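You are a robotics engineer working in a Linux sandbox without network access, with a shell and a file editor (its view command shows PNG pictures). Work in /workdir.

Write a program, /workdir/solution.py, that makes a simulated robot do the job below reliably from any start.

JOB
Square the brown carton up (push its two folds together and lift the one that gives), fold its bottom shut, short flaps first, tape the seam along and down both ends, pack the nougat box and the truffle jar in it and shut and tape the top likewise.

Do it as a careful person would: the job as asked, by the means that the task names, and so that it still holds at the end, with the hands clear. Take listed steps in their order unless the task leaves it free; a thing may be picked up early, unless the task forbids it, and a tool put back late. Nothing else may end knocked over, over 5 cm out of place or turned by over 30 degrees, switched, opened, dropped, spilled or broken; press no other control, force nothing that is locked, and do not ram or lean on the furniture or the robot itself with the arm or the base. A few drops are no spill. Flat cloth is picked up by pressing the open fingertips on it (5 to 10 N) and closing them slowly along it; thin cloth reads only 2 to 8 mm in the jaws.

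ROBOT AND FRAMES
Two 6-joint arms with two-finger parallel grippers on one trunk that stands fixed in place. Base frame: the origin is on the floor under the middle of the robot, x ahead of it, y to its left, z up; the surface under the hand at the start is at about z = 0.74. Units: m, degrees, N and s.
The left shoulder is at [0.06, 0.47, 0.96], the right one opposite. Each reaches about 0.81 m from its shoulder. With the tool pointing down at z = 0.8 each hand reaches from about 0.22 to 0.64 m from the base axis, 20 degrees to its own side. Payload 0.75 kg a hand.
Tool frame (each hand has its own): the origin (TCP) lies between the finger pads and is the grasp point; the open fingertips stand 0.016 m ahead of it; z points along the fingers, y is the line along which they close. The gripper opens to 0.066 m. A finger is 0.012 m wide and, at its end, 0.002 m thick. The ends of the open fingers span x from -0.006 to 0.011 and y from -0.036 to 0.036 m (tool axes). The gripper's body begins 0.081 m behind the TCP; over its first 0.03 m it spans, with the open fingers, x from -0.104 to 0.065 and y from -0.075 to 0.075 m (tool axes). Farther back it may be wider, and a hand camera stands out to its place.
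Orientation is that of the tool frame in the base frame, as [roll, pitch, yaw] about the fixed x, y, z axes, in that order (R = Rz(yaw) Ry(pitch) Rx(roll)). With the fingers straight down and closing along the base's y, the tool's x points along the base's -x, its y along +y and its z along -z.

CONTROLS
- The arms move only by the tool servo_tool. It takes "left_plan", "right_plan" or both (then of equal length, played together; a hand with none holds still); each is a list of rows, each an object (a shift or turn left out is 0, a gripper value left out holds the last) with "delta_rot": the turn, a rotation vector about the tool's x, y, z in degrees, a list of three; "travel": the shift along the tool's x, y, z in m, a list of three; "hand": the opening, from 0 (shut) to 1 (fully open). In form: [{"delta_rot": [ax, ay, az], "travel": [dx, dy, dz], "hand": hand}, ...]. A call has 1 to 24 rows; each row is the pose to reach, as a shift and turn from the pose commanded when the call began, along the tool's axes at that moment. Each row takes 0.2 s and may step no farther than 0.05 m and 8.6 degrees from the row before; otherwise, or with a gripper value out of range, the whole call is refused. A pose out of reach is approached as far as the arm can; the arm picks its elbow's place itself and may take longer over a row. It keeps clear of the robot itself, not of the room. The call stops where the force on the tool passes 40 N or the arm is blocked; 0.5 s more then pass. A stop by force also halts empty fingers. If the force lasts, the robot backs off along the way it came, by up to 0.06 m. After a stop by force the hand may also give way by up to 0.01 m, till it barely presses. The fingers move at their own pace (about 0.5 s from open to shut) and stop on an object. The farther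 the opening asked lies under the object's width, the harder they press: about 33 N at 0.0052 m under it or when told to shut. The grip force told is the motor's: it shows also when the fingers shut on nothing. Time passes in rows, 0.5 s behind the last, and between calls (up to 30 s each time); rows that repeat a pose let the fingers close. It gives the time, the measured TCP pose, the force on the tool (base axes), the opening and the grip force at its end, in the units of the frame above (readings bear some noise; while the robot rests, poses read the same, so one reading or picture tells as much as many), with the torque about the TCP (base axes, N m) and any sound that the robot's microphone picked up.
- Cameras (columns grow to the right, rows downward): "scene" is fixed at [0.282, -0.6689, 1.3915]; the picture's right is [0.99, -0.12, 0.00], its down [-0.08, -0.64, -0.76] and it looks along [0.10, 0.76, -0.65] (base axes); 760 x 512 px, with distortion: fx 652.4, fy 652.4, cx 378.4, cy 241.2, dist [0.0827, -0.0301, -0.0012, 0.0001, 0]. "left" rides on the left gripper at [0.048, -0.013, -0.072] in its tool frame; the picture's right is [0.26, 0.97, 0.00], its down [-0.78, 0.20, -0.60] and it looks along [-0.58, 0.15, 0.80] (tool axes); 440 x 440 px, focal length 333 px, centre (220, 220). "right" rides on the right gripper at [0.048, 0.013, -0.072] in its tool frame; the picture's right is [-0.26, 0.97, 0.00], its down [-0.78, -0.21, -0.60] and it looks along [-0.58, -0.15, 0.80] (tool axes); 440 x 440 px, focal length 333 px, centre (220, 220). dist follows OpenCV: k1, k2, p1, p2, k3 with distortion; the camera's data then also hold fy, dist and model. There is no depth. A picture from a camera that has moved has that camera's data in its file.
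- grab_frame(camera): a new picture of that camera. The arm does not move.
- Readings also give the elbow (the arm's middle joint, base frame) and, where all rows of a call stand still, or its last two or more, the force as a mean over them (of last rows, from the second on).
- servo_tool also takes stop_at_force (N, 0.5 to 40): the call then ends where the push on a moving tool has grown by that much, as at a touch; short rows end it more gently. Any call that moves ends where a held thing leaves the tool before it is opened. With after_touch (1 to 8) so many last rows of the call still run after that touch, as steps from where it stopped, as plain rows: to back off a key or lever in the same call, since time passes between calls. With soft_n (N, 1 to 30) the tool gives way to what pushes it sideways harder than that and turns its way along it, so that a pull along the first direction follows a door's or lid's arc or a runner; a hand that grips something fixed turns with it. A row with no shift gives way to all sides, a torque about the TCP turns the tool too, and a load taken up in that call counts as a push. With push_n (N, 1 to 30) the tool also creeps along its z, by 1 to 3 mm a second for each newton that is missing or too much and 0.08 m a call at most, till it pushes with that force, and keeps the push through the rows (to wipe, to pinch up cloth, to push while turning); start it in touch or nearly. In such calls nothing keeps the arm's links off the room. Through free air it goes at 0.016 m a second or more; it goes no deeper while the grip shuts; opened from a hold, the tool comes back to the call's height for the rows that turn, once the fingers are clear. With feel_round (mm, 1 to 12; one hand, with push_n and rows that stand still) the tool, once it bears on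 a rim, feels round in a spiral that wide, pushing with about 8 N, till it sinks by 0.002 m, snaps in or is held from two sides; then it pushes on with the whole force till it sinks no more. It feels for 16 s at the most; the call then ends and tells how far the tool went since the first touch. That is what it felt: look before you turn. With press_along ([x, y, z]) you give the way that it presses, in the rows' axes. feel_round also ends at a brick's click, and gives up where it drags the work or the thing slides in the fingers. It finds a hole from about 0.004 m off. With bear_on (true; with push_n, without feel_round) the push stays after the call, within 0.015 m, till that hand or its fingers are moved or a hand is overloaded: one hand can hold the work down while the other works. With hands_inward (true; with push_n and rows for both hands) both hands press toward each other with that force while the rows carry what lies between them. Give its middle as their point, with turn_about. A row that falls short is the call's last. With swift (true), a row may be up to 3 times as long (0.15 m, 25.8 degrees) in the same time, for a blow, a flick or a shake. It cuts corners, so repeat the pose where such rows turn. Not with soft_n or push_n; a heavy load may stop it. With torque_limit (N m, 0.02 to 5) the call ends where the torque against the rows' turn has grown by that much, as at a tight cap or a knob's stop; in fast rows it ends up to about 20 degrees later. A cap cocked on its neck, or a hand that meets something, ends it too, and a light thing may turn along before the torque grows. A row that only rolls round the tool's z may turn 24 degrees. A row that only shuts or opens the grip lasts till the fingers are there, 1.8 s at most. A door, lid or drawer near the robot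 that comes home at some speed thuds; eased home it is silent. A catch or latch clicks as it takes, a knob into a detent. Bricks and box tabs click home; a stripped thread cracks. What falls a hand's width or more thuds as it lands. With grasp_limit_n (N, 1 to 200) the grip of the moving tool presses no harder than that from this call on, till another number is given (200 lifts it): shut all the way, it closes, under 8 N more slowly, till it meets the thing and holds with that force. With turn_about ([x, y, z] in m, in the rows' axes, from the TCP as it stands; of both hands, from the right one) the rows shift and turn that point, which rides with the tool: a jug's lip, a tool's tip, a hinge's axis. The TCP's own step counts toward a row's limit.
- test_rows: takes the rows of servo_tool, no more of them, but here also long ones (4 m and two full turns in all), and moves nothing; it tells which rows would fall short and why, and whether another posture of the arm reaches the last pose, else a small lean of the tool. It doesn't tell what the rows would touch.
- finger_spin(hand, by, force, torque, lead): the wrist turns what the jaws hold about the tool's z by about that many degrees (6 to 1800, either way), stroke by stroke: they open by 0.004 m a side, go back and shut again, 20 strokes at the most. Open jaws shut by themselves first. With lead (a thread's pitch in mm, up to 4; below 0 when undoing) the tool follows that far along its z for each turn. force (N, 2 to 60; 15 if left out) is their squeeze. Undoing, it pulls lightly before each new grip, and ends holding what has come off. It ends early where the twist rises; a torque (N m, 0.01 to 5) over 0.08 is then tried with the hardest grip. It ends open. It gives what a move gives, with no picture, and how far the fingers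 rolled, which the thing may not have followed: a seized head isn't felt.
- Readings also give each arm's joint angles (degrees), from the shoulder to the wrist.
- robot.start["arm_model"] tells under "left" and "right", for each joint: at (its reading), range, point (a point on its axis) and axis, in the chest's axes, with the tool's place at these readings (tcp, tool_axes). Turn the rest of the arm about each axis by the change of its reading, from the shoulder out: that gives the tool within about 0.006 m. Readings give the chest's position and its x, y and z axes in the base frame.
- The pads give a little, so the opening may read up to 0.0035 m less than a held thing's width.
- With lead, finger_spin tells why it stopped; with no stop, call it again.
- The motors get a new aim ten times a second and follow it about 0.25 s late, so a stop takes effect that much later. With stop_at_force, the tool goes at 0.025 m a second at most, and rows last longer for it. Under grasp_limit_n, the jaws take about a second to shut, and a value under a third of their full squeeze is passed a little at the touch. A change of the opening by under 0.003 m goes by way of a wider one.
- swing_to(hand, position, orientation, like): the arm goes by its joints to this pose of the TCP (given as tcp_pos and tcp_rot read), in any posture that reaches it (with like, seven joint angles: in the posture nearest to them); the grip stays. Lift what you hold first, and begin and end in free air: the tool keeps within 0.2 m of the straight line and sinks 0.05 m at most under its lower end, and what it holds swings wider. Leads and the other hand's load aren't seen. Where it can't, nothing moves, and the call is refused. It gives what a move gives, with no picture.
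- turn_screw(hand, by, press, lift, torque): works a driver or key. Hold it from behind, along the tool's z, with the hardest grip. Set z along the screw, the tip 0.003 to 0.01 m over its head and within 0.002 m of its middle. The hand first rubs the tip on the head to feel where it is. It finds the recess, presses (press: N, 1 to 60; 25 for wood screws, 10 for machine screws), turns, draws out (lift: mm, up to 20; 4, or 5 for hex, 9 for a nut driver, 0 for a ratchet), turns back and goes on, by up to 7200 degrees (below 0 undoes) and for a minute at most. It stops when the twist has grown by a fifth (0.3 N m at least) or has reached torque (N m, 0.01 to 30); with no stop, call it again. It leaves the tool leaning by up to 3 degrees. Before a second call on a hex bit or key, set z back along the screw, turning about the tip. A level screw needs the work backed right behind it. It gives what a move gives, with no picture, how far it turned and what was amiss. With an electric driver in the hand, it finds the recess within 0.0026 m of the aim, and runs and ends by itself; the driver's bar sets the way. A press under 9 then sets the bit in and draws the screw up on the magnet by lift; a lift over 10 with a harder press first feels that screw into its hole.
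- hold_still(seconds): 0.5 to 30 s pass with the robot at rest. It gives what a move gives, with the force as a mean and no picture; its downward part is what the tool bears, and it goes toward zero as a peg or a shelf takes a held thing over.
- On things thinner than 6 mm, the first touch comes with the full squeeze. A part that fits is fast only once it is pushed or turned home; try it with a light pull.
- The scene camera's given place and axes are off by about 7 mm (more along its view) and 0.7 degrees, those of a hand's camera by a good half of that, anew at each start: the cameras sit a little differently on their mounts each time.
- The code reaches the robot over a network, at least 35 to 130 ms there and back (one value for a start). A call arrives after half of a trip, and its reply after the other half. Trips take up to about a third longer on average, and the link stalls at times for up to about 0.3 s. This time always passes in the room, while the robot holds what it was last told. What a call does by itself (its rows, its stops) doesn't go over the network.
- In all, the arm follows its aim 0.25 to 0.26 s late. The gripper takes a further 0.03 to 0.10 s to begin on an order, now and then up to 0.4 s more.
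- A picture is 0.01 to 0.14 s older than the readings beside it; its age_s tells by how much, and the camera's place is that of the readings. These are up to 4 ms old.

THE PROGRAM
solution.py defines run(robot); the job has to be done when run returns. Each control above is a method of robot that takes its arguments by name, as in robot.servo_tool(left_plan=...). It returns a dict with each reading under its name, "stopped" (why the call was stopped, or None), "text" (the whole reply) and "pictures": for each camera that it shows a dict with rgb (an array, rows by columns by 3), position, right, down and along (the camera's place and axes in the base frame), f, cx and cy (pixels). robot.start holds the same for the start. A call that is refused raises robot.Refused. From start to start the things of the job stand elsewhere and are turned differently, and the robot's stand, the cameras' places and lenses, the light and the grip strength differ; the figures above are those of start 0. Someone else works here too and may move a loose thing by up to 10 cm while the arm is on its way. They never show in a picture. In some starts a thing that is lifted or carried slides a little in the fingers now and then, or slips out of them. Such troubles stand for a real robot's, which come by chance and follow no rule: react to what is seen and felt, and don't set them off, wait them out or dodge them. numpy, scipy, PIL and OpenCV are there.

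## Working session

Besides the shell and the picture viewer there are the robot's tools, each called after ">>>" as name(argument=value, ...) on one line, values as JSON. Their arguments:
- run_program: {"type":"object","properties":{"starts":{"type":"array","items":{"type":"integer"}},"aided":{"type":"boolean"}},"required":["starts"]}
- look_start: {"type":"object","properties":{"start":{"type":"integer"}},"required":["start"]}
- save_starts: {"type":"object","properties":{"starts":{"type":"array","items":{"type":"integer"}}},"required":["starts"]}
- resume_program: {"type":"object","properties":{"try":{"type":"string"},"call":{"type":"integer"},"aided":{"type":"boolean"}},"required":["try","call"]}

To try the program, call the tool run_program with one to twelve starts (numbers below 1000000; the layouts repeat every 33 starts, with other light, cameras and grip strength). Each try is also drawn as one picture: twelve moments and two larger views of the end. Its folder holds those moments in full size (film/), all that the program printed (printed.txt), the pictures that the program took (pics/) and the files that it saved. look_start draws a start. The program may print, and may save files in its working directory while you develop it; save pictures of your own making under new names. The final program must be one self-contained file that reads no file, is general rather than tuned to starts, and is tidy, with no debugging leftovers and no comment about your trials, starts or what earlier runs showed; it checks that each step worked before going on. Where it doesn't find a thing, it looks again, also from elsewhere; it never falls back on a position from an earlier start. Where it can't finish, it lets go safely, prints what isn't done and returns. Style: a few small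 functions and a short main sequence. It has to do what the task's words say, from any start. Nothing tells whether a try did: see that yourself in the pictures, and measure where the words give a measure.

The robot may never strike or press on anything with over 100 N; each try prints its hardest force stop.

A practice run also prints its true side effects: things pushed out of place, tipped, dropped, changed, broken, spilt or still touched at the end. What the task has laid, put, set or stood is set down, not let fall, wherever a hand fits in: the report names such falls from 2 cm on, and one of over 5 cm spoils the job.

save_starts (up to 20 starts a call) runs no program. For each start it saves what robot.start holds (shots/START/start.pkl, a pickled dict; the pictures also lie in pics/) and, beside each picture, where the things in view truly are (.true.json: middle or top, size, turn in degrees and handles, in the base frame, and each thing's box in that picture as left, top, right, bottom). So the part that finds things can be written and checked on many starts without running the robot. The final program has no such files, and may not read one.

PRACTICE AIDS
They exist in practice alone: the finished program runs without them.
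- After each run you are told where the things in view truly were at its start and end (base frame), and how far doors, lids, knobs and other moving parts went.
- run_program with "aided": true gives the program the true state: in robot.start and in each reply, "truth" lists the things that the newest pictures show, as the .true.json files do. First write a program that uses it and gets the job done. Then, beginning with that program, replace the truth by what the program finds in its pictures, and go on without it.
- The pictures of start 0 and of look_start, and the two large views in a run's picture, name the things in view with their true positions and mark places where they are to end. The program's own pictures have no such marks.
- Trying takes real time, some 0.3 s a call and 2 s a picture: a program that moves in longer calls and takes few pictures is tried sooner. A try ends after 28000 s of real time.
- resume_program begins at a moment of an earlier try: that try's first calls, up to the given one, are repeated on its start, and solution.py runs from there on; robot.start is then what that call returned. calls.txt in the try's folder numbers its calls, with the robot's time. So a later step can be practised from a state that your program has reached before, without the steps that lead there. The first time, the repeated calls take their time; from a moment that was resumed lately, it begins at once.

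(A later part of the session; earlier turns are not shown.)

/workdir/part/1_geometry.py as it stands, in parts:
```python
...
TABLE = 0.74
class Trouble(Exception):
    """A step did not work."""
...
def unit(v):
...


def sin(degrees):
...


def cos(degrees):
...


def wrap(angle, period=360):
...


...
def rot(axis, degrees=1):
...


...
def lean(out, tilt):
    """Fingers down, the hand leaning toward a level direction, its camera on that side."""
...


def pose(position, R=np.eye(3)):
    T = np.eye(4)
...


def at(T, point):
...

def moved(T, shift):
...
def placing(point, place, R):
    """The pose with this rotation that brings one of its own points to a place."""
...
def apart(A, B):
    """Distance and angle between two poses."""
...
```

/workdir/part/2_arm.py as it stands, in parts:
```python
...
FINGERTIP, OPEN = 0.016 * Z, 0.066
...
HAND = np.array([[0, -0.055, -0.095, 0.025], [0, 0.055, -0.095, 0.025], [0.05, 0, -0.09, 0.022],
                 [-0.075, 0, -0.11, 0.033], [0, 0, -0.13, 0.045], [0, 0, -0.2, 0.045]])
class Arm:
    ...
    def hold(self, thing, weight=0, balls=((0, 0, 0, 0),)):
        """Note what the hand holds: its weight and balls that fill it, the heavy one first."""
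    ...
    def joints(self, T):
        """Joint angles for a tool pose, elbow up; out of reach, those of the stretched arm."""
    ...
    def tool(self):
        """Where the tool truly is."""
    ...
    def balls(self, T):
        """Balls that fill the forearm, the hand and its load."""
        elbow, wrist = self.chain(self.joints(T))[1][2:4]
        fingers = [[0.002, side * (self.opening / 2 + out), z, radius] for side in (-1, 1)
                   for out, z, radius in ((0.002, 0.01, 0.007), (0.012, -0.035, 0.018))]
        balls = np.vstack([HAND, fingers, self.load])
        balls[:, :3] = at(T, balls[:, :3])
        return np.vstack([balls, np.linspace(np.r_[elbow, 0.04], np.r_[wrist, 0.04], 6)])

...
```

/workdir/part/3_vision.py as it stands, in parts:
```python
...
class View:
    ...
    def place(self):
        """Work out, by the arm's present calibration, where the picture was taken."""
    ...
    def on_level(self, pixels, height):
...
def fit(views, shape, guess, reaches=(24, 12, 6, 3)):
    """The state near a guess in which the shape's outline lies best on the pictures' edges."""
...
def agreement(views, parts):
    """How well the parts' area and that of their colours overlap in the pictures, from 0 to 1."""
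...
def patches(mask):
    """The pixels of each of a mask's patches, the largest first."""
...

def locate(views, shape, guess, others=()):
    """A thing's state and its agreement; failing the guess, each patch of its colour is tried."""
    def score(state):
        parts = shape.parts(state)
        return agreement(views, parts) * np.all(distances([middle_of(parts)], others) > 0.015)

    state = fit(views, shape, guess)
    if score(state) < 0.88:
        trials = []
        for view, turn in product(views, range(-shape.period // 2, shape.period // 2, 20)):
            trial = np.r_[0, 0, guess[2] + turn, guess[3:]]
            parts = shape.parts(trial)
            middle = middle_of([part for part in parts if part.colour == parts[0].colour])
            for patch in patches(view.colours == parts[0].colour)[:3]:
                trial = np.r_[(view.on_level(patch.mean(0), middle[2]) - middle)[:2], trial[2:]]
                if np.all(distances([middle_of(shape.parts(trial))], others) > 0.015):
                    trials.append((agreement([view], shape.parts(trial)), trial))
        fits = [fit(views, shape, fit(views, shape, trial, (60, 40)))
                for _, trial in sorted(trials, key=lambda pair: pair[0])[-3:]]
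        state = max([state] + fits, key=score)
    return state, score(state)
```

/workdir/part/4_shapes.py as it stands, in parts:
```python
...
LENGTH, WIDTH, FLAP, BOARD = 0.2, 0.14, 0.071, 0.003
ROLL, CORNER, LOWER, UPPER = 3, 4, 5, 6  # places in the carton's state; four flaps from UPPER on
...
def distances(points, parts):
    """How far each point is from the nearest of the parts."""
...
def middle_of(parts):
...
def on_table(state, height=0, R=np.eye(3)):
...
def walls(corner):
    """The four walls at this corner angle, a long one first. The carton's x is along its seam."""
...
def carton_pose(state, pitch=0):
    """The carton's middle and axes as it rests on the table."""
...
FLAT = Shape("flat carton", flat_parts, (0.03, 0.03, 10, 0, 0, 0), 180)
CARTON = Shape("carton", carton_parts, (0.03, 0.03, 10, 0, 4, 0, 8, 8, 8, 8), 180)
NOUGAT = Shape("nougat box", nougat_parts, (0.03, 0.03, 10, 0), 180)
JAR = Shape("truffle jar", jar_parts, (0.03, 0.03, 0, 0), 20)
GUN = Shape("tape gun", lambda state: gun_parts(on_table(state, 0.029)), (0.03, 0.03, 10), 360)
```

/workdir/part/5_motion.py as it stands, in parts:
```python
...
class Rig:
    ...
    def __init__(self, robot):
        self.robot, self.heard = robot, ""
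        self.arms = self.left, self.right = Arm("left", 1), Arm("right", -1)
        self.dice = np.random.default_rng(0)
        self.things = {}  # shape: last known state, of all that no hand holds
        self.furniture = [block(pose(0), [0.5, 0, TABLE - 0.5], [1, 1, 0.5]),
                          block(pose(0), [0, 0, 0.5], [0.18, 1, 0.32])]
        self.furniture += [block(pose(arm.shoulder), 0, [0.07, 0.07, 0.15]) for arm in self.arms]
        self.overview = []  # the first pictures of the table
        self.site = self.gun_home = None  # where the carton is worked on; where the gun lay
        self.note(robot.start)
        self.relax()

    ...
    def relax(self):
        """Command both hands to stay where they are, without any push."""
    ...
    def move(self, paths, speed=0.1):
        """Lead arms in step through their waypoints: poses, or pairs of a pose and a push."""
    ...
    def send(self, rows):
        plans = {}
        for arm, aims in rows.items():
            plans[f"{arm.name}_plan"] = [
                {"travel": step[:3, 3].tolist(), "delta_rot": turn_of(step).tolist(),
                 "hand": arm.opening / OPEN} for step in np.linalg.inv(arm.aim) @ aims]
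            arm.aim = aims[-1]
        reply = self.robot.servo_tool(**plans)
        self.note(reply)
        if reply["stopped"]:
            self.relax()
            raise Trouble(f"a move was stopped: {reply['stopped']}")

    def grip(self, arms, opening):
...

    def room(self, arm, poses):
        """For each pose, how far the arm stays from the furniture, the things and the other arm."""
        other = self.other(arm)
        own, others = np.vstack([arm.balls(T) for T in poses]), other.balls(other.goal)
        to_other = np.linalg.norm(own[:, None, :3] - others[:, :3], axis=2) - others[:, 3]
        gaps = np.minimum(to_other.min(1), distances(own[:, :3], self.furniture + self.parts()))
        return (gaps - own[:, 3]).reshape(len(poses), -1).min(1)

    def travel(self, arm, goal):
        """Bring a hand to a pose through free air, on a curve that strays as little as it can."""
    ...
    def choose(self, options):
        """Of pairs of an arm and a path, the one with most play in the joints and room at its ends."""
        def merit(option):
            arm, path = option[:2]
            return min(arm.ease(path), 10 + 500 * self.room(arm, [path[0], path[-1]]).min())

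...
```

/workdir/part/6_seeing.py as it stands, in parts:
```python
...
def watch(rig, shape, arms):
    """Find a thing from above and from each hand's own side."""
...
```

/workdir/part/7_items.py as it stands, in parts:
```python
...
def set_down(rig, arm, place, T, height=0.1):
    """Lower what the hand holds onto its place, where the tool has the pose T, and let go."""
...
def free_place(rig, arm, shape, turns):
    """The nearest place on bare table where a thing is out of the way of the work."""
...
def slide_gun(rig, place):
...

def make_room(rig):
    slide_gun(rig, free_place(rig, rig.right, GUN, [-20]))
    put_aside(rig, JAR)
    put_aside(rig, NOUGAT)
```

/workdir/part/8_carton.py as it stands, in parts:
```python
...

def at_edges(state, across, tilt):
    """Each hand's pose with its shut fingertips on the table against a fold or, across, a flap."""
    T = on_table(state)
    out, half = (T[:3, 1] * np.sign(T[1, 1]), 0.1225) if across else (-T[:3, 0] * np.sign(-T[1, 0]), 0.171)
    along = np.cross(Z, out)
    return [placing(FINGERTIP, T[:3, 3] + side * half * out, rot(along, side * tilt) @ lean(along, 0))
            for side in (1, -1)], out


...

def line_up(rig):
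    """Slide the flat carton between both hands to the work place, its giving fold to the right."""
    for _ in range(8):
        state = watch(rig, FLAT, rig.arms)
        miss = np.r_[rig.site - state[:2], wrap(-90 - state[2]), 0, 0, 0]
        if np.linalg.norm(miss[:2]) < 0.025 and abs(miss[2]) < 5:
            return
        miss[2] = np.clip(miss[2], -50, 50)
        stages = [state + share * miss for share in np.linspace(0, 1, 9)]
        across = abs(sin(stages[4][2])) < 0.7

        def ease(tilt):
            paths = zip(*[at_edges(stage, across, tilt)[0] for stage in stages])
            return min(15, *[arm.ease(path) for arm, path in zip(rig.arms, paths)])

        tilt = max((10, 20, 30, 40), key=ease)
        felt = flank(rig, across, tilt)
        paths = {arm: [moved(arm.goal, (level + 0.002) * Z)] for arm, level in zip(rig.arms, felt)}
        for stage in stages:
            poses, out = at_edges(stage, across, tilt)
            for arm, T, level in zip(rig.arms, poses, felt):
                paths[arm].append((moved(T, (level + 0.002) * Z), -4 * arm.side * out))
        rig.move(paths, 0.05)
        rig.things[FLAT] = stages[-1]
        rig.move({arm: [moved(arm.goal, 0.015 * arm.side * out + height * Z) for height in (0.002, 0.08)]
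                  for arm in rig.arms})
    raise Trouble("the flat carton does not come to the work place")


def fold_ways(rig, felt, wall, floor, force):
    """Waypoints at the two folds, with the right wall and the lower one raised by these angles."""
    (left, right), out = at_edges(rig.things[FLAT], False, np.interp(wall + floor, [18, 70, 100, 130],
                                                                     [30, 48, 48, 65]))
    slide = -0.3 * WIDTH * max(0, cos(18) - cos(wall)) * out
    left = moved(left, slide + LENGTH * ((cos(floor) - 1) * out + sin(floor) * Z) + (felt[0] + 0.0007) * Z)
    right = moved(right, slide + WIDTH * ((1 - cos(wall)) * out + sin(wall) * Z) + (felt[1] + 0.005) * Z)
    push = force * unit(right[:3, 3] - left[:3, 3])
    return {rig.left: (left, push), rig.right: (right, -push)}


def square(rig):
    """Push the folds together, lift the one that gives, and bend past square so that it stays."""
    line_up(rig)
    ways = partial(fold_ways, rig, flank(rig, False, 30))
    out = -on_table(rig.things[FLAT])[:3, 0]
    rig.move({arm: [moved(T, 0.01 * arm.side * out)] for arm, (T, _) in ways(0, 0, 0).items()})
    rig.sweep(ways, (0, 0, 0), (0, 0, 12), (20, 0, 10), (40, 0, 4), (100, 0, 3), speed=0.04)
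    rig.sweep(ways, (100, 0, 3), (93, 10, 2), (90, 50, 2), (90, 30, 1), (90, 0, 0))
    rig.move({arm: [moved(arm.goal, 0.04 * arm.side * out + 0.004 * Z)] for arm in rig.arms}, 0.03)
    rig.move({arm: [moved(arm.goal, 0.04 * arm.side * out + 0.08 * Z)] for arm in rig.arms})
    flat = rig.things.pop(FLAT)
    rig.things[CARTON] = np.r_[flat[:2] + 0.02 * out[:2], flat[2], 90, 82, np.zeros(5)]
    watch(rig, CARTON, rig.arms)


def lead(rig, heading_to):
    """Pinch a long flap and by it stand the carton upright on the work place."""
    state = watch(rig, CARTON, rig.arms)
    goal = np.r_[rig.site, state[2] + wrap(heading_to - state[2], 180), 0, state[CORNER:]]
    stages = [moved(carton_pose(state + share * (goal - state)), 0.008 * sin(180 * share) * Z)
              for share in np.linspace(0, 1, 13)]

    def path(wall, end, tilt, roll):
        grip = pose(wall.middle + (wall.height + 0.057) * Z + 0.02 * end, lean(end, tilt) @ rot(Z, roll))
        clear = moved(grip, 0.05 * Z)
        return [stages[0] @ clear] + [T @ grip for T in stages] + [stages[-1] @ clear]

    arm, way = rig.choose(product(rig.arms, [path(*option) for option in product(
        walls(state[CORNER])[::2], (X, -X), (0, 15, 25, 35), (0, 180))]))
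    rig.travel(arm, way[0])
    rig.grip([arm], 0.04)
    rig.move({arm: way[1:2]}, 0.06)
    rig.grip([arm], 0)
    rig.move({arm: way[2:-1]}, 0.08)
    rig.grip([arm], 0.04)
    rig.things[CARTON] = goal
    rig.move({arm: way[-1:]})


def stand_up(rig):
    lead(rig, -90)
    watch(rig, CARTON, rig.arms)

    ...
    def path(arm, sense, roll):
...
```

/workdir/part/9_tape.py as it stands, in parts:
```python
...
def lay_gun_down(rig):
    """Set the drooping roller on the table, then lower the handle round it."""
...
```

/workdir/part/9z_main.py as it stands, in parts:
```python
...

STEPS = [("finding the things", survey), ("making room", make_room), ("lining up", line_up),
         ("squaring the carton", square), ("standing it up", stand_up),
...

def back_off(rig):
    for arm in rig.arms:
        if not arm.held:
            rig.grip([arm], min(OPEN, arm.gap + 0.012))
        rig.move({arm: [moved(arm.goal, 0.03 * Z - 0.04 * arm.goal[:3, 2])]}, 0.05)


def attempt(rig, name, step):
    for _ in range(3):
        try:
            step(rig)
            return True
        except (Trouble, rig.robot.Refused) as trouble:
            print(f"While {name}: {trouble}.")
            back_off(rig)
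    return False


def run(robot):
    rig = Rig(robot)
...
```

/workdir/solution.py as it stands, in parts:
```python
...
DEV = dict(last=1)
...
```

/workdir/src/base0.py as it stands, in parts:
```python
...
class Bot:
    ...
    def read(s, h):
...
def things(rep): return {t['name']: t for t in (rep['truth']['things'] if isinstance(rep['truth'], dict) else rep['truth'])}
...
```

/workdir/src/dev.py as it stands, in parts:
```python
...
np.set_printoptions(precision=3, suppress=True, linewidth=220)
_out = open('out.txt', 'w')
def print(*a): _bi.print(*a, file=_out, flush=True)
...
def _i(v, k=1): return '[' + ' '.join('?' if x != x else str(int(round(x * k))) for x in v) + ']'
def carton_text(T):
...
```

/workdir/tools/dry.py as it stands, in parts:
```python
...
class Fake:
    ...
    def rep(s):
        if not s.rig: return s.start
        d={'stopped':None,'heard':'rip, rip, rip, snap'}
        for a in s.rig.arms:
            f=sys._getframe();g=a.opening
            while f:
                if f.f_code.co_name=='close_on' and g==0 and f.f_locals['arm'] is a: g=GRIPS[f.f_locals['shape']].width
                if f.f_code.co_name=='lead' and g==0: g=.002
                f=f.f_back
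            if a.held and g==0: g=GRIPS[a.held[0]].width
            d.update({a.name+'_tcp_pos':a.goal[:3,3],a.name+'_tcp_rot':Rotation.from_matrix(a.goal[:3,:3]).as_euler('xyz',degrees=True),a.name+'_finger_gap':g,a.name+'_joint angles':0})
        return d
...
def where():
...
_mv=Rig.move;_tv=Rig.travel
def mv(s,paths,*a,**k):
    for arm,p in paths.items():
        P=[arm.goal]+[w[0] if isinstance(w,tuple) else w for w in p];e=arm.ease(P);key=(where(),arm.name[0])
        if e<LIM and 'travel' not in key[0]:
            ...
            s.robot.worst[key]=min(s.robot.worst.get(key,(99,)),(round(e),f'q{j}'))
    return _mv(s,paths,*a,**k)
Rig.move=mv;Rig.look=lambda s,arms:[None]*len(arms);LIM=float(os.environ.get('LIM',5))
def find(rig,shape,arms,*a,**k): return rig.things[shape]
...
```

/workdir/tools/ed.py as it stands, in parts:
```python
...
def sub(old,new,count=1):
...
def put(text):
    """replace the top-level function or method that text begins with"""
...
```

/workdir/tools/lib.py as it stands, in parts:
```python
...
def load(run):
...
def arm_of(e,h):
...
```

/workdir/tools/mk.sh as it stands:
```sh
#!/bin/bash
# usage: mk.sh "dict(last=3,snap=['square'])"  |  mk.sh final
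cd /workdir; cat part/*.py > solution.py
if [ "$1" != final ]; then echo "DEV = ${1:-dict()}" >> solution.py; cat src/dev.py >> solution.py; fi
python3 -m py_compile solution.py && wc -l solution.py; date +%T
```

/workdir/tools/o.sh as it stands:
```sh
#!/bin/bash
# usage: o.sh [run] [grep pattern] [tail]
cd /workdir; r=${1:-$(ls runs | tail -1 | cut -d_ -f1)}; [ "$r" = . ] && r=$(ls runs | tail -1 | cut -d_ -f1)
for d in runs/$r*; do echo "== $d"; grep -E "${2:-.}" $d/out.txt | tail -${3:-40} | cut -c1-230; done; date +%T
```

```bash
cd /workdir && tools/mk.sh "dict(snap=['square'])"; cat > tools/tr.py <<'E'
# usage: tr.py run from to   : trace of servo calls
exec(open('/workdir/tools/lib.py').read())
L=load(sys.argv[1]);a,b=int(sys.argv[2]),int(sys.argv[3]);hs=[h for h in('left','right') if len(sys.argv)<5 or h[0] in sys.argv[4]]
for e in L:
    if a<=e['n']<=b and e['kind']=='servo_tool' and (e['rep']['stopped'] or not any(s.startswith(('travel','watch')) for s in e['stack'])):
        st=[s for s in e['stack'] if not s.startswith(('move','send','sweep'))];o=''
        for h in hs:
            A=arm_of(e,h);p=at(A.tool(),A.contact);o+=f" {h[0]}{_i(p,1000)}d{_i(p-at(A.goal,A.contact),1000)}"
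        print(f"#{e['n']} {st[-1].split(':')[0][:9]}{o} {carton_text(e['truth'])} {e['rep'].get('heard','')} {e['rep']['stopped'] or ''}")
E
```

```text
1403 solution.py
14:08:37
```

>>> run_program(starts=[26,13,31], aided=true)

```text
start 26: the program ran to its end; ended at 79 s after 33 calls; force stops 0; side effects: none; picture: runs/051_start26/film.png
truly, at the start (base frame, m): brown carton middle [0.455, 0.02, 0.742], turned -90.0 degrees; nougat box middle [0.508, 0.251, 0.757], turned -147.0 degrees; brown carton inside top [0.41, 0.02, 0.813], turned -90.0 degrees; truffle jar middle [0.363, -0.264, 0.776], turned -54.0 degrees; brown carton back bottom flap middle [0.369, -0.12, 0.751], turned to 0.0 degrees (shut 90.0, open 0.0); brown carton left bottom flap middle [0.373, 0.05, 0.748], turned to 0.0 degrees (shut 90.0, open 0.0); brown carton front bottom flap middle [0.369, 0.02, 0.742], turned to 0.0 degrees (shut 90.0, open 0.0); brown carton left wall middle [0.455, 0.05, 0.748], turned to 2.0 degrees (shut 90.0, open 0.0); brown carton back wall middle [0.455, -0.12, 0.751], turned to 178.0 degrees (shut 90.0, open 0.0); brown carton right wall middle [0.455, -0.15, 0.744], turned to 2.0 degrees (shut 90.0, open 0.0); brown carton left top flap middle [0.537, 0.05, 0.748], turned to 0.0 degrees (shut 90.0, open 0.0); brown carton back top flap middle [0.541, -0.12, 0.751], turned to 0.0 degrees (shut 90.0, open 0.0); brown carton right top flap middle [0.537, -0.15, 0.744], turned to -0.0 degrees (shut 90.0, open 0.0); brown carton front top flap middle [0.541, 0.02, 0.742], turned to 0.0 degrees (shut 90.0, open 0.0); red tape gun middle [0.489, -0.416, 0.769], turned 10.0 degrees
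truly, at the end (base frame, m): brown carton middle [0.455, 0.02, 0.742], turned -90.0 degrees; nougat box middle [0.508, 0.251, 0.757], turned -147.0 degrees; brown carton inside top [0.41, 0.02, 0.813], turned -90.0 degrees; truffle jar middle [0.363, -0.264, 0.776], turned -54.0 degrees; red tape gun middle [0.489, -0.416, 0.769], turned 10.0 degrees
truly, parts that move: brown carton back bottom flap turns from 90 (shut) to 0 (open) degrees: 0 at the start, 0 to 0 on the way, 0 at the end; brown carton left bottom flap turns from 90 (shut) to 0 (open) degrees: 0 at the start, 0 to 0 on the way, 0 at the end; brown carton front bottom flap turns from 90 (shut) to 0 (open) degrees: 0 at the start, 0 to 0 on the way, 0 at the end; brown carton left wall turns from 90 (shut) to 0 (open) degrees: 2 at the start, 2 to 2 on the way, 2 at the end; brown carton back wall turns from 90 (shut) to 0 (open) degrees: 178 at the start, 178 to 178 on the way, 178 at the end; brown carton right wall turns from 90 (shut) to 0 (open) degrees: 2 at the start, 2 to 2 on the way, 2 at the end; brown carton left top flap turns from 90 (shut) to 0 (open) degrees: 0 at the start, 0 to 0 on the way, 0 at the end; brown carton back top flap turns from 90 (shut) to 0 (open) degrees: 0 at the start, 0 to 0 on the way, 0 at the end

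start 13: the program ran to its end; ended at 332 s after 170 calls; force stops 0; side effects: truffle jar was let fall 4 cm into its place; picture: runs/051_start13/film.png
truly, at the start (base frame, m): brown carton middle [0.411, -0.084, 0.742], turned -111.0 degrees; nougat box middle [0.408, 0.182, 0.757], turned 118.0 degrees; brown carton inside top [0.37, -0.068, 0.813], turned -111.0 degrees; truffle jar middle [0.315, -0.356, 0.776], turned 167.0 degrees; brown carton back top flap middle [0.442, -0.246, 0.751], turned to 0.0 degrees (shut 90.0, open 0.0); brown carton back wall middle [0.361, -0.215, 0.751], turned to 178.0 degrees (shut 90.0, open 0.0); brown carton left bottom flap middle [0.345, -0.027, 0.748], turned to 0.0 degrees (shut 90.0, open 0.0); brown carton back bottom flap middle [0.28, -0.184, 0.751], turned to 0.0 degrees (shut 90.0, open 0.0); brown carton front bottom flap middle [0.331, -0.053, 0.742], turned to 0.0 degrees (shut 90.0, open 0.0); brown carton front top flap middle [0.492, -0.115, 0.742], turned to 0.0 degrees (shut 90.0, open 0.0); red tape gun middle [0.455, -0.506, 0.769], turned -13.0 degrees; brown carton left wall middle [0.422, -0.056, 0.748], turned to 2.0 degrees (shut 90.0, open 0.0); brown carton left top flap middle [0.499, -0.086, 0.748], turned to 0.0 degrees (shut 90.0, open 0.0); leaflet middle [0.666, -0.051, 0.873], turned -92.0 degrees
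truly, at the end (base frame, m): nougat box middle [0.408, 0.182, 0.757], turned 118.0 degrees; brown carton inside top [0.37, -0.068, 0.813], turned -111.0 degrees; truffle jar middle [0.322, -0.343, 0.776], turned 151.0 degrees; red tape gun middle [0.484, -0.505, 0.769], turned -20.0 degrees
truly, parts that move: brown carton back top flap turns from 90 (shut) to 0 (open) degrees: 0 at the start, 0 to 0 on the way, 0 at the end; brown carton back wall turns from 90 (shut) to 0 (open) degrees: 178 at the start, 178 to 178 on the way, 178 at the end; brown carton left bottom flap turns from 90 (shut) to 0 (open) degrees: 0 at the start, 0 to 0 on the way, 0 at the end; brown carton back bottom flap turns from 90 (shut) to 0 (open) degrees: 0 at the start, 0 to 0 on the way, 0 at the end; brown carton front bottom flap turns from 90 (shut) to 0 (open) degrees: 0 at the start, 0 to 0 on the way, 0 at the end; brown carton front top flap turns from 90 (shut) to 0 (open) degrees: 0 at the start, 0 to 0 on the way, 0 at the end; brown carton left wall turns from 90 (shut) to 0 (open) degrees: 2 at the start, 2 to 2 on the way, 2 at the end; brown carton left top flap turns from 90 (shut) to 0 (open) degrees: 0 at the start, 0 to 0 on the way, 0 at the end

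start 31: the program ran to its end; ended at 1334 s after 572 calls; force stops 0; side effects: none; picture: runs/051_start31/film.png
truly, at the start (base frame, m): brown carton middle [0.297, 0.007, 0.742], turned 7.0 degrees; nougat box middle [0.333, 0.308, 0.757], turned -80.0 degrees; brown carton inside top [0.302, -0.038, 0.813], turned 7.0 degrees; truffle jar middle [0.346, -0.15, 0.776], turned -83.0 degrees; brown carton back bottom flap middle [0.445, -0.063, 0.751], turned to 0.0 degrees (shut 90.0, open 0.0); brown carton front bottom flap middle [0.307, -0.079, 0.742], turned to 0.0 degrees (shut 90.0, open 0.0); brown carton left bottom flap middle [0.276, -0.079, 0.748], turned to 0.0 degrees (shut 90.0, open 0.0); brown carton back top flap middle [0.426, 0.108, 0.751], turned to 0.0 degrees (shut 90.0, open 0.0); brown carton right bottom flap middle [0.475, -0.056, 0.744], turned to -0.0 degrees (shut 90.0, open 0.0); red tape gun middle [0.489, -0.337, 0.769], turned 24.0 degrees; brown carton front top flap middle [0.287, 0.093, 0.742], turned to 0.0 degrees (shut 90.0, open 0.0); brown carton left top flap middle [0.257, 0.085, 0.748], turned to 0.0 degrees (shut 90.0, open 0.0); brown carton back wall middle [0.436, 0.023, 0.751], turned to 178.0 degrees (shut 90.0, open 0.0); brown carton left wall middle [0.267, 0.003, 0.748], turned to 2.0 degrees (shut 90.0, open 0.0); leaflet middle [0.683, 0.137, 0.873], turned -76.0 degrees
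truly, at the end (base frame, m): brown carton middle [0.32, 0.026, 0.742], turned -44.0 degrees; nougat box middle [0.337, 0.392, 0.757], turned 179.0 degrees; brown carton inside top [0.289, -0.006, 0.814], turned -44.0 degrees; brown carton right bottom flap middle [0.385, -0.151, 0.744], turned to -0.4 degrees (shut 90.0, open 0.0); brown carton back bottom flap middle [0.361, -0.133, 0.75], turned to 0.9 degrees (shut 90.0, open 0.0); brown carton left top flap middle [0.355, 0.106, 0.748], turned to 0.0 degrees (shut 90.0, open 0.0); brown carton front top flap middle [0.379, 0.088, 0.742], turned to 0.0 degrees (shut 90.0, open 0.0); brown carton right wall middle [0.443, -0.092, 0.745], turned to 2.0 degrees (shut 90.0, open 0.0); brown carton back wall middle [0.421, -0.071, 0.751], turned to 178.0 degrees (shut 90.0, open 0.0); brown carton left wall middle [0.298, 0.047, 0.748], turned to 2.0 degrees (shut 90.0, open 0.0); brown carton front bottom flap middle [0.26, -0.037, 0.742], turned to 0.0 degrees (shut 90.0, open 0.0); brown carton right top flap middle [0.499, -0.032, 0.744], turned to -0.2 degrees (shut 90.0, open 0.0); brown carton back top flap middle [0.48, -0.009, 0.75], turned to 0.6 degrees (shut 90.0, open 0.0); brown carton left bottom flap middle [0.241, -0.013, 0.748], turned to 0.0 degrees (shut 90.0, open 0.0); leaflet middle [0.683, 0.137, 0.873], turned -76.0 degrees; red tape gun middle [0.582, -0.447, 0.769], turned -20.0 degrees
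truly, parts that move: brown carton back bottom flap turns from 90 (shut) to 0 (open) degrees: 0 at the start, 0 to 1 on the way, 0.9 at the end; brown carton front bottom flap turns from 90 (shut) to 0 (open) degrees: 0 at the start, 0 to 0 on the way, 0 at the end; brown carton left bottom flap turns from 90 (shut) to 0 (open) degrees: 0 at the start, 0 to 0 on the way, 0 at the end; brown carton back top flap turns from 90 (shut) to 0 (open) degrees: 0 at the start, 0 to 1 on the way, 0.6 at the end; brown carton right bottom flap turns from 90 (shut) to 0 (open) degrees: -0 at the start, -0.5 to -0 on the way, -0.4 at the end; brown carton front top flap turns from 90 (shut) to 0 (open) degrees: 0 at the start, 0 to 0 on the way, 0 at the end; brown carton left top flap turns from 90 (shut) to 0 (open) degrees: 0 at the start, 0 to 0 on the way, 0 at the end; brown carton back wall turns from 90 (shut) to 0 (open) degrees: 178 at the start, 178 to 178 on the way, 178 at the end
```

```bash
cd /workdir && tools/o.sh . 'carton|DONE|While|CRASH|END|Error' 28
```

```text
== runs/051_start13
DONE 0 finding the things call=112 t=232 C[386 -150 750] h-111 up90 a2 B[? ? 0 ?] T[? 0 0 ?]
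While making room: a move was stopped: stopped in row 1 (right hand): the held thing left the tool; the commanded pose is now the measured one.
CRASH Traceback (most recent call last):
KeyError: Shape(name='truffle jar', parts=<function jar_parts at 0x7f0b4f227e20>, spread=(0.03, 0.03, 0, 0), period=20)
END 170 C?
== runs/051_start26
#7 flat carton [147 -865] [-102 0 3 0] s=0.75 (3s) | C[455 -50 746] h-90 up90 a2 B[0 ? 0 0] T[0 0 0 0]
While finding the things: the flat carton is not to be seen.
#17 flat carton [140 -863] [-105 -2 4 0] s=0.72 (3s) | C[455 -50 746] h-90 up90 a2 B[0 ? 0 0] T[0 0 0 0]
While finding the things: the flat carton is not to be seen.
#27 flat carton [116 -858] [-102 3 2 0] s=0.72 (3s) | C[455 -50 746] h-90 up90 a2 B[0 ? 0 0] T[0 0 0 0]
While finding the things: the flat carton is not to be seen.
END 33 C?
== runs/051_start31
#367 flat carton [361 -21] [-44 0 0 0] s=0.99 (0s) | C[370 -23 746] h-44 up90 a2 B[0 0 1 0] T[0 0 1 0]
#377 flat carton [360 -22] [-44 0 0 0] s=0.98 (6s) | C[370 -23 747] h-44 up90 a2 B[0 0 1 0] T[0 ? 1 0]
#383 flat carton [361 -21] [-44 0 0 0] s=1.00 (1s) | C[370 -23 746] h-44 up90 a2 B[0 0 1 0] T[0 0 1 0]
#393 flat carton [359 -23] [-43 0 0 0] s=0.98 (6s) | C[370 -23 747] h-44 up90 a2 B[0 0 1 0] T[0 ? 1 0]
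#399 flat carton [361 -21] [-44 0 0 0] s=0.99 (1s) | C[370 -23 746] h-44 up90 a2 B[0 0 1 0] T[0 0 1 0]
#409 flat carton [359 -22] [-44 0 0 0] s=0.98 (6s) | C[370 -23 747] h-44 up90 a2 B[0 0 1 0] T[0 ? 1 0]
#415 flat carton [361 -21] [-44 0 0 0] s=1.00 (1s) | C[370 -23 746] h-44 up90 a2 B[0 0 1 0] T[0 0 1 0]
#425 flat carton [359 -22] [-44 0 0 0] s=0.99 (6s) | C[370 -23 747] h-44 up90 a2 B[0 0 1 0] T[0 ? 1 0]
#431 flat carton [361 -21] [-44 0 0 0] s=1.00 (1s) | C[370 -23 746] h-44 up90 a2 B[0 0 1 0] T[0 0 1 0]
While lining up: the flat carton does not come to the work place.
#445 flat carton [360 -22] [-44 0 0 0] s=0.98 (6s) | C[370 -23 747] h-44 up90 a2 B[0 0 1 0] T[0 ? 1 0]
#451 flat carton [361 -21] [-44 0 0 0] s=1.00 (0s) | C[370 -23 746] h-44 up90 a2 B[0 0 1 0] T[0 0 1 0]
#461 flat carton [359 -22] [-44 0 0 0] s=0.98 (6s) | C[370 -23 747] h-44 up90 a2 B[0 0 1 0] T[0 ? 1 0]
#467 flat carton [361 -21] [-44 0 0 0] s=1.00 (0s) | C[370 -23 746] h-44 up90 a2 B[0 0 1 0] T[0 0 1 0]
#477 flat carton [360 -22] [-44 0 0 0] s=0.98 (6s) | C[370 -23 747] h-44 up90 a2 B[0 0 1 0] T[0 ? 1 0]
#483 flat carton [361 -21] [-44 0 0 0] s=1.00 (0s) | C[370 -23 746] h-44 up90 a2 B[0 0 1 0] T[0 0 1 0]
#493 flat carton [359 -22] [-44 0 0 0] s=0.98 (5s) | C[370 -23 747] h-44 up90 a2 B[0 0 1 0] T[0 ? 1 0]
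#499 flat carton [361 -21] [-44 0 0 0] s=0.99 (0s) | C[370 -23 746] h-44 up90 a2 B[0 0 1 0] T[0 0 1 0]
#509 flat carton [360 -22] [-44 0 0 0] s=0.99 (5s) | C[370 -23 747] h-44 up90 a2 B[0 0 1 0] T[0 ? 1 0]
#515 flat carton [361 -21] [-44 0 0 0] s=0.99 (0s) | C[370 -23 746] h-44 up90 a2 B[0 0 1 0] T[0 0 1 0]
#525 flat carton [359 -23] [-44 0 0 0] s=0.98 (5s) | C[370 -23 747] h-44 up90 a2 B[0 0 1 0] T[0 ? 1 0]
#531 flat carton [361 -21] [-44 0 0 0] s=0.99 (0s) | C[370 -23 746] h-44 up90 a2 B[0 0 1 0] T[0 0 1 0]
#541 flat carton [359 -22] [-44 0 0 0] s=0.98 (5s) | C[370 -23 747] h-44 up90 a2 B[0 0 1 0] T[0 ? 1 0]
#547 flat carton [361 -21] [-44 0 0 0] s=0.99 (0s) | C[370 -23 746] h-44 up90 a2 B[0 0 1 0] T[0 0 1 0]
#557 flat carton [359 -22] [-44 0 0 0] s=0.98 (6s) | C[370 -23 747] h-44 up90 a2 B[0 0 1 0] T[0 ? 1 0]
#563 flat carton [361 -21] [-44 0 0 0] s=0.99 (0s) | C[370 -23 746] h-44 up90 a2 B[0 0 1 0] T[0 0 1 0]
While lining up: the flat carton does not come to the work place.
END 572 C[370 -23 746] h-44 up90 a2 B[0 0 1 0] T[0 0 1 0]
14:25:52
```

```bash
cd /workdir && export OMP_NUM_THREADS=1; python3 tools/tr.py 051_start31 185 235; python3 tools/tr.py 051_start13 140 170 r; python3 tools/ov.py 3 0.7 051_start26:7c 051_start31:367 051_start31:377
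```

```text
#187 grip l[340 149 800]d[0 -3 0] r[372 -120 801]d[2 1 1] C[366 15 746] h7 up90 a2 B[0 0 0 0] T[0 ? 0 0]  
#188 flank l[334 154 737]d[-4 3 -3] r[368 -124 739]d[-2 -2 -1] C[366 15 746] h7 up90 a2 B[0 0 0 0] T[0 ? 0 0]  
#189 line_up l[446 72 740]d[2 3 1] r[278 -108 743]d[3 0 2] C[373 -19 747] h-43 up90 a2 B[0 0 1 0] T[0 ? 1 0]  
#190 line_up l[457 81 819]d[2 1 0] r[264 -120 820]d[-1 0 -1] C[370 -23 747] h-44 up90 a2 B[0 0 1 0] T[0 ? 1 0]  
#204 grip l[227 108 800]d[1 1 0] r[495 -150 800]d[1 1 0] C[370 -23 746] h-44 up90 a2 B[0 0 1 0] T[0 0 1 0]  
#205 flank l[228 109 759]d[0 1 19] r[493 -152 745]d[-2 -1 5] C[370 -23 746] h-44 up90 a2 B[0 0 1 0] T[0 0 1 0]  
#206 line_up l[360 138 787]d[0 -13 25] r[362 -179 762]d[2 12 14] C[370 -23 746] h-44 up90 a2 B[0 0 1 0] T[0 0 1 0]  
#207 line_up l[364 163 863]d[4 -3 21] r[361 -205 839]d[1 1 11] C[370 -23 746] h-44 up90 a2 B[0 0 1 0] T[0 0 1 0]  
#220 grip l[225 105 821]d[0 -1 21] r[497 -145 815]d[3 5 15] C[370 -23 746] h-44 up90 a2 B[0 0 1 0] T[0 0 1 0]  
#221 flank l[227 109 759]d[1 1 19] r[497 -148 749]d[2 1 9] C[370 -23 746] h-44 up90 a2 B[0 0 1 0] T[0 0 1 0]  
#222 line_up l[360 138 787]d[0 -13 26] r[360 -180 764]d[0 11 13] C[370 -23 746] h-44 up90 a2 B[0 0 1 0] T[0 0 1 0]  
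#223 line_up l[364 162 863]d[4 -4 22] r[361 -204 842]d[1 2 11] C[370 -23 746] h-44 up90 a2 B[0 0 1 0] T[0 0 1 0]  
#140 close_on r[313 -355 781]d[0 -1 1] C[386 -150 746] h-111 up90 a2 B[0 0 0 0] T[0 ? 0 0]  
#141 grip r[313 -355 780]d[0 -1 0] C[386 -150 746] h-111 up90 a2 B[0 0 0 0] T[0 ? 0 0]  
#142 lift r[314 -355 881]d[1 -1 1] C[386 -150 746] h-111 up90 a2 B[0 0 0 0] T[0 ? 0 0]  
#143 travel r[314 -356 881]d[-16 244 1] C[386 -150 746] h-111 up90 a2 B[0 0 0 0] T[0 ? 0 0]  stopped in row 1 (right hand): the held thing left the tool; the commanded pose is now the measured one
#147 grip r[314 -356 882]d[0 0 1] C[386 -150 746] h-111 up90 a2 B[0 0 0 0] T[0 ? 0 0]  
#148 back_off r[315 -356 883]d[1 1 1] C[386 -150 746] h-111 up90 a2 B[0 0 0 0] T[0 ? 0 0]  
#149 back_off r[315 -356 953]d[1 1 2] C[386 -150 746] h-111 up90 a2 B[0 0 0 0] T[0 ? 0 0]  
#155 grip r[443 -695 979]d[0 -1 1] C?  
#160 close_on r[434 -504 754]d[-1 0 0] C[386 -150 747] h-111 up90 a2 B[? ? 0 ?] T[0 ? 0 0]  
#161 grip r[435 -504 753]d[0 0 0] C[386 -150 747] h-111 up90 a2 B[? ? 0 ?] T[0 ? 0 0]  
#162 slide_gun r[435 -504 753]d[-1 0 0] C[386 -150 747] h-111 up90 a2 B[? ? 0 ?] T[0 ? 0 0]  
#163 grip r[435 -504 753]d[-1 0 0] C[386 -150 747] h-111 up90 a2 B[? ? 0 ?] T[0 ? 0 0]  
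#164 let_go r[436 -505 853]d[1 -1 0] C[386 -150 747] h-111 up90 a2 B[? ? 0 ?] T[0 ? 0 0]  
```

View /workdir/view/a.jpg

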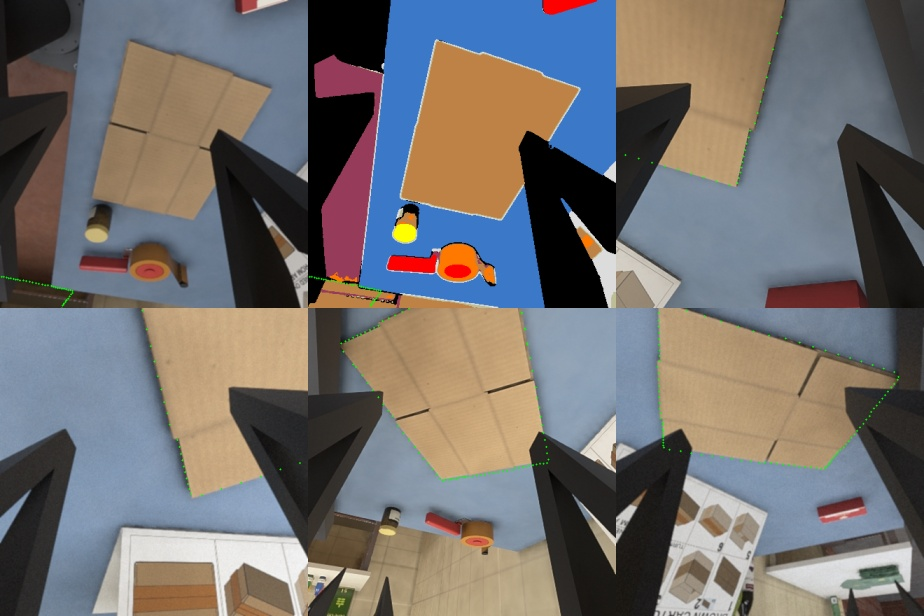

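```bash
cd /workdir && export OMP_NUM_THREADS=1; python3 - <<'E'
exec(open('/workdir/tools/lib.py').read())
L=load('051_start31')
for e in L:
    if e['n'] in (205,206): print(e['rep']['text'].split('chest axes')[1][50:], e['rep']['text'][:100], [k for k in e['rep'] if not k.startswith(('left','right'))]); A=arm_of(e,'left');print(A.tool(),A.joints(A.read))
import collections
print(collections.Counter(k for e in L for k in e['rep'] if not k.startswith(('left_','right_'))))
L=load('051_start13')
for e in L:
    if 140<=e['n']<=147: t=e['truth'].get('truffle jar',{});print(e['n'],e['rep'].get('t'),e['read']['right_finger_gap'],e['read']['right_gripper_force'],t.get('centre'),t.get('tilt'),e['rep'].get('heard'))
E
```

```text
0]] t: 410.1
left_tcp_pos: [0.2315, 0.1079, 0.7781]
left_tcp_rot: [-169.3, -1.2, -131.5]
left_contact_fo ['stopped', 'text', 't', 'chest position', 'chest axes']
[[-0.705 -0.698  0.123  0.226]
 [-0.709  0.695 -0.121  0.111]
 [-0.001 -0.173 -0.985  0.775]
 [ 0.     0.     0.     1.   ]] [ -66.352   24.275  117.145    7.135   28.546 -120.935]
0]] t: 415.0
left_tcp_pos: [0.367, 0.1416, 0.8061]
left_tcp_rot: [-167.6, 0.6, -178.1]
left_contact_forc ['stopped', 'text', 't', 'chest position', 'chest axes']
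[[-1.     0.027  0.005  0.36 ]
 [ 0.026  0.98  -0.196  0.142]
 [-0.01  -0.195 -0.981  0.802]
 [ 0.     0.     0.     1.   ]] [-43.257  27.361 103.871 -12.903  40.215 -35.843]
Counter({'stopped': 572, 'text': 572, 't': 432, 'chest position': 432, 'chest axes': 432, "left joints allow a turn about the tool's z of": 234, "right joints allow a turn about the tool's z of": 225, 'taken': 140, 'left hand out of reach, approached as far as the arm can': 1})
140 282.6 0.0656 0.1 [0.315, -0.356, 0.776] 0 None
141 284.1 0.051 33.0 [0.314, -0.356, 0.776] 0 None
142 286.1 0.0 23.3 [0.322, -0.343, 0.776] 0 None
143 286.8 0.0 22.6 [0.322, -0.343, 0.776] 0 None
144 None 0.0 22.6 [0.322, -0.343, 0.776] 0 None
145 287.7 0.0 23.1 [0.322, -0.343, 0.776] 0 None
146 288.4 0.0 23.4 [0.322, -0.343, 0.776] 0 None
147 289.2 0.0 23.0 [0.322, -0.343, 0.776] 0 None
```

```bash
cd /workdir && export OMP_NUM_THREADS=1; python3 - <<'E'
exec(open('tools/ed.py').read())
put('''
def locate(views, shape, guess, others=()):
    """A thing's state and its agreement; failing the guess, each patch of its colour is tried."""
    def score(state, views=views):
        parts = shape.parts(state)
        x, y, z = middle_of(parts)
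        possible = 0.15 < x < 0.8 and abs(y) < 0.8 and np.all(distances([[x, y, z]], others) > 0.015)
        return possible and agreement(views, parts)

    def onto(view, patch, turn):
        parts = shape.parts(np.r_[0, 0, guess[2] + turn, guess[3:]])
        middle = middle_of([part for part in parts if part.colour == parts[0].colour])
        spot = view.on_level(patch.mean(0), middle[2]) - middle
        trial = np.r_[spot[:2], guess[2] + turn, guess[3:]]
        return score(trial, [view]), list(trial)

    state = fit(views, shape, guess)
    if score(state) < 0.88:
        turns, colour = range(-shape.period // 2, shape.period // 2, 20), shape.parts(guess)[0].colour
        trials = sorted(max(onto(view, patch, turn) for turn in turns)
                        for view in views for patch in patches(view.colours == colour)[:3])
        state = max([state] + [fit(views, shape, fit(views, shape, np.array(trial), (60, 40)))
                               for merit, trial in trials[-3:] if merit], key=score)
    return state, score(state)
''')
sub('''        if reply["stopped"]:
            self.relax()
            raise Trouble(f"a move was stopped: {reply['stopped']}")
''','''        trouble = reply["stopped"] or "out of reach" in reply["text"] and "a move fell short"
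        for arm in self.arms:
            if arm.held and arm.gap < 0.005:
                shape, state, grip = arm.held
                arm.hold(None)
                self.things[shape] = np.r_[(arm.tool() @ np.linalg.inv(grip))[:2, 3], state[2:]]
                trouble = f"the {shape.name} slipped out of the fingers"
        if trouble:
            self.relax()
            raise Trouble(trouble)
''')
sub("[0.18, 1, 0.32]","[0.195, 1, 0.335]")
sub('''        fingers = [[0.002, side * (self.opening / 2 + out), z, radius] for side in (-1, 1)
                   for out, z, radius in ((0.002, 0.01, 0.007), (0.012, -0.035, 0.018))]
        balls = np.vstack([HAND, fingers, self.load])''','''        fingers = [[0.002, side * (self.opening / 2 + out), z, radius]
                   for out, z, radius in ((0.002, 0.01, 0.007), (0.012, -0.035, 0.018))
                   for side in (-1, 1)]
        balls = np.vstack([fingers, HAND, self.load])''')
sub("Balls that fill the forearm, the hand and its load.","Balls that fill the two fingertips, the rest of the hand, its load and the forearm.")
sub("def room(self, arm, poses):","def room(self, arm, poses, tips=True):")
sub(".reshape(len(poses), -1).min(1)",".reshape(len(poses), -1)[:, 0 if tips else 2:].min(1)")
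sub("10 + 500 * self.room(arm, [path[0], path[-1]]).min())","10 + 700 * self.room(arm, [path[0], path[-1]], False).min())")
put('''
def at_edge(arm, state, across, tilt, forward=0):
    """The shut fingertips against a fold of the flat carton or, across, against its flaps.

    Gives the tool's pose and the direction away from the carton.
    """
    out = on_table(state)[:3, int(across)]
    out = out * arm.side * np.sign(out[1])
    along = arm.side * np.cross(Z, out)
    edge = on_table(state)[:3, 3] + (0.1225 if across else 0.171) * out
    R = rot(Y, forward) @ rot(along, arm.side * tilt) @ lean(along, 0)
    return placing(FINGERTIP, edge, R), out
'''.replace('def at_edge(','def at_edges(',1));sub('def at_edges(','def at_edge(')
put('''
def flank(rig, edges):
    """Set the fingertips down beside two edges; gives how high each hand feels the table to be."""
    beside = {arm: moved(T, 0.015 * out) for arm, (T, out) in edges.items()}
    for arm, T in beside.items():
        rig.travel(arm, moved(T, 0.06 * Z))
    recheck(rig, FLAT, rig.arms, 0.007)
    rig.grip(rig.arms, 0)
    rig.move({arm: [moved(T, 0.008 * Z), (T, -5 * Z)] for arm, T in beside.items()}, 0.04)
    return {arm: at(arm.tool(), FINGERTIP)[2] - TABLE for arm in rig.arms}
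''')
put('''
def line_up(rig):
    """Slide the flat carton between both hands to the work place, its giving fold to the right."""
    for _ in range(6):
        state = watch(rig, FLAT, rig.arms)
        miss = np.r_[rig.site - state[:2], np.clip(wrap(-90 - state[2]), -50, 50), 0, 0, 0]
        if np.linalg.norm(miss[:2]) < 0.025 and abs(miss[2]) < 5:
            return
        across = abs(sin(state[2] + miss[2] / 2)) < 0.7
        edges = {}
        for arm in rig.arms:
            options = [[at_edge(arm, stage, across, *angles) for stage in np.linspace(state, state + miss, 9)]
                       for angles in product((10, 20, 30), (0, -12, 20))]
            edges[arm] = rig.choose((arm, [T for T, _ in way], way) for way in options)[2]
        felt = flank(rig, {arm: way[0] for arm, way in edges.items()})
        rig.move({arm: [(moved(T, (felt[arm] + 0.002) * Z), -4 * out) for T, out in [(arm.goal, 0 * Z)] + way]
                  for arm, way in edges.items()}, 0.05)
        rig.things[FLAT] = state + miss
        rig.move({arm: [arm.goal] + [moved(arm.goal, 0.015 * way[-1][1] + rise * Z) for rise in (0.002, 0.08)]
                  for arm, way in edges.items()})
    raise Trouble("the flat carton does not come to the work place")
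''')
put('''
def fold_ways(rig, felt, wall, floor, force):
    """Waypoints at the two folds, with the right wall and the lower one raised by these angles."""
    tilt = np.interp(wall + floor, [18, 70, 100, 130], [30, 48, 48, 65])
    (left, out), (right, _) = [at_edge(arm, rig.things[FLAT], False, tilt) for arm in rig.arms]
    slide = -0.3 * WIDTH * max(0, cos(18) - cos(wall)) * out
    left = moved(left, slide + LENGTH * ((cos(floor) - 1) * out + sin(floor) * Z))
    right = moved(right, slide + WIDTH * ((1 - cos(wall)) * out + sin(wall) * Z))
    push = force * unit(right[:3, 3] - left[:3, 3])
    return {rig.left: (moved(left, (felt[rig.left] + 0.0007) * Z), push),
            rig.right: (moved(right, (felt[rig.right] + 0.005) * Z), -push)}
''')
sub('''    ways = partial(fold_ways, rig, flank(rig, False, 30))
    out = -on_table(rig.things[FLAT])[:3, 0]
''','''    edges = {arm: at_edge(arm, rig.things[FLAT], False, 30) for arm in rig.arms}
    ways, out = partial(fold_ways, rig, flank(rig, edges)), edges[rig.left][1]
''')
put('''
def recheck(rig, shape, arms, play=0.012):
    """A last look before the hands close in, since someone may have moved the thing."""
    before, goal = on_table(rig.things[shape]), arms[0].goal
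    now = on_table(find(rig, shape, arms))
    if any(apart(before, now) > [play, 12]) or arms[0].goal is not goal:
        raise Trouble(f"the {shape.name} is no longer where it was")
''')
put('''
def make_room(rig):
    slide_gun(rig, free_place(rig, rig.right, GUN, [-20]))
''');sub('def make_room(','def ready_gun(')
sub('("making room", make_room)','("moving the tape gun aside", ready_gun),\n         ("moving the truffle jar aside", partial(put_aside, shape=JAR)),\n         ("moving the nougat box aside", partial(put_aside, shape=NOUGAT))')
put('''
def back_off(rig):
    """Take the hands off the work and put back what they hold."""
    rig.relax()
    for arm in rig.arms:
        arm.contact = FINGERTIP
        if not arm.held:
            rig.grip([arm], min(OPEN, arm.gap + 0.012))
        rig.move({arm: [moved(arm.goal, 0.03 * Z - 0.04 * arm.goal[:3, 2])]}, 0.05)
    for arm in rig.arms:
        if arm.held and arm.held[0] == GUN:
            lay_gun_down(rig)
        elif arm.held:
            set_down(rig, arm, arm.held[1], on_table(arm.held[1]) @ arm.held[2])
        rig.travel(arm, arm.home)
''')
put('''
def attempt(rig, name, step):
    for count in range(TRIES):
        try:
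            if count:
                back_off(rig)
            step(rig)
            return True
        except (Trouble, rig.robot.Refused) as trouble:
            print(f"While {name}: {trouble}.")
    return False
''')
sub("STEPS = [","TRIES = 4\nSTEPS = [")
sub("_out = open('out.txt', 'w')","_out = open('out.txt', 'w'); TRIES = DEV.get('tries', 2)")
E
sed -i "s/d={'stopped':None,/d={'stopped':None,'text':'',/" tools/dry.py
python3 - <<'E'
s=open('/workdir/tools/dry.py').read()
s=s.replace("    return _mv(s,paths","        B=np.vstack([arm.balls(T) for T in P]);d=(distances(B[:,:3],s.furniture[1:2])-B[:,3]).min()\n        if d<.005: k2=(where(),arm.name[0]+' PLATE');s.robot.worst[k2]=min(s.robot.worst.get(k2,(99,)),(round(d*1000),'mm'))\n    return _mv(s,paths")
open('/workdir/tools/dry.py','w').write(s)
E
(python3 tools/dry.py 31 5 & python3 tools/dry.py 24 10; wait); tools/mk.sh "dict(snap=['square'])"
```

```text
  TROUBLE standing it up the work is out of reach ['stand_up:1045', 'lead:1032', 'choose:661']
24 [ 0.36 -0.02] t=224 line_up r PLATE -8 mm
  TROUBLE standing it up the work is out of reach ['stand_up:1045', 'lead:1032', 'choose:661']
10 [ 0.405 -0.02 ] t=194 
  TROUBLE standing it up the work is out of reach ['stand_up:1045', 'lead:1032', 'choose:661']
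31 [ 0.36 -0.02] t=225 line_up>flank>travel l PLATE -3 mm; line_up>flank l PLATE -3 mm; line_up l PLATE -3 mm
  TROUBLE standing it up the work is out of reach ['stand_up:1045', 'lead:1032', 'choose:661']
5 [ 0.36 -0.02] t=193 
1419 solution.py
14:27:02
```

```bash
cd /workdir && export OMP_NUM_THREADS=1; python3 - <<'E'
exec(open('tools/ed.py').read())
sub("product((10, 20, 30), (0, -12, 20))","product((10, 20, 30, 0), (0, -12, 20, 35))")
put('''
def lead(rig, heading_to):
    """Pinch a long flap and by it stand the carton upright on the work place."""
    state = watch(rig, CARTON, rig.arms)
    goal = np.r_[rig.site, state[2] + wrap(heading_to - state[2], 180), 0, state[CORNER:]]
    shares = np.linspace(0, 1, 13)
    stages = [moved(carton_pose(state + s * (goal - state)), 0.008 * sin(180 * s) * Z) for s in shares]

    def path(wall, end, tilt, roll, bend):
        crease = wall.middle + wall.height * Z
        pinch = pose(0.057 * Z + 0.02 * end, lean(end, tilt) @ rot(Z, roll))
        held = [T @ pose(crease, rot(wall.along, bend * (1 - s) ** 2)) @ pinch
                for s, T in zip(shares, stages)]
        first = pose(at(stages[0], crease + pinch[:3, 3]), held[0][:3, :3])
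        return [moved(first, 0.04 * stages[0][:3, 2]), first, *held, moved(held[-1], 0.05 * Z)]

    arm, way = rig.choose(product(rig.arms, [path(*option) for option in product(
        walls(state[CORNER])[::2], (X, -X), (0, 20, 35), (0, 180), (0, state[ROLL] / 4))]))
    rig.travel(arm, way[0])
    rig.grip([arm], 0.04)
    rig.move({arm: way[1:3]}, 0.06)
    rig.grip([arm], 0)
    rig.move({arm: way[3:-1]}, 0.08)
    rig.grip([arm], 0.04)
    rig.things[CARTON] = goal
    rig.move({arm: way[-1:]})
''')
sub("return min(arm.ease(path), 10 + 700 * self.room(arm, [path[0], path[-1]], False).min())","return min(arm.ease(path), 10 + 700 * self.room(arm, [path[0], path[-1]], False).min(), 25)")
E
(python3 tools/dry.py 31 5 & python3 tools/dry.py 24 10; wait); tools/mk.sh "dict(snap=['square'])"
```

```text
24 [ 0.36 -0.02] t=991 line_up r 5 q1; line_up r PLATE -6 mm; stand_up>lead>travel r PLATE 1 mm; tape>draw_tape r PLATE -1 mm
10 [ 0.405 -0.02 ] t=960 tape>draw_tape r -7 q2
31 [ 0.36 -0.02] t=973 line_up>flank>travel l PLATE 0 mm; stand_up>lead>travel r PLATE 1 mm; tape>draw_tape r PLATE -1 mm
5 [ 0.36 -0.02] t=964 stand_up>lead>travel r PLATE 1 mm; tape>draw_tape r PLATE -1 mm
1422 solution.py
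14:27:52
```

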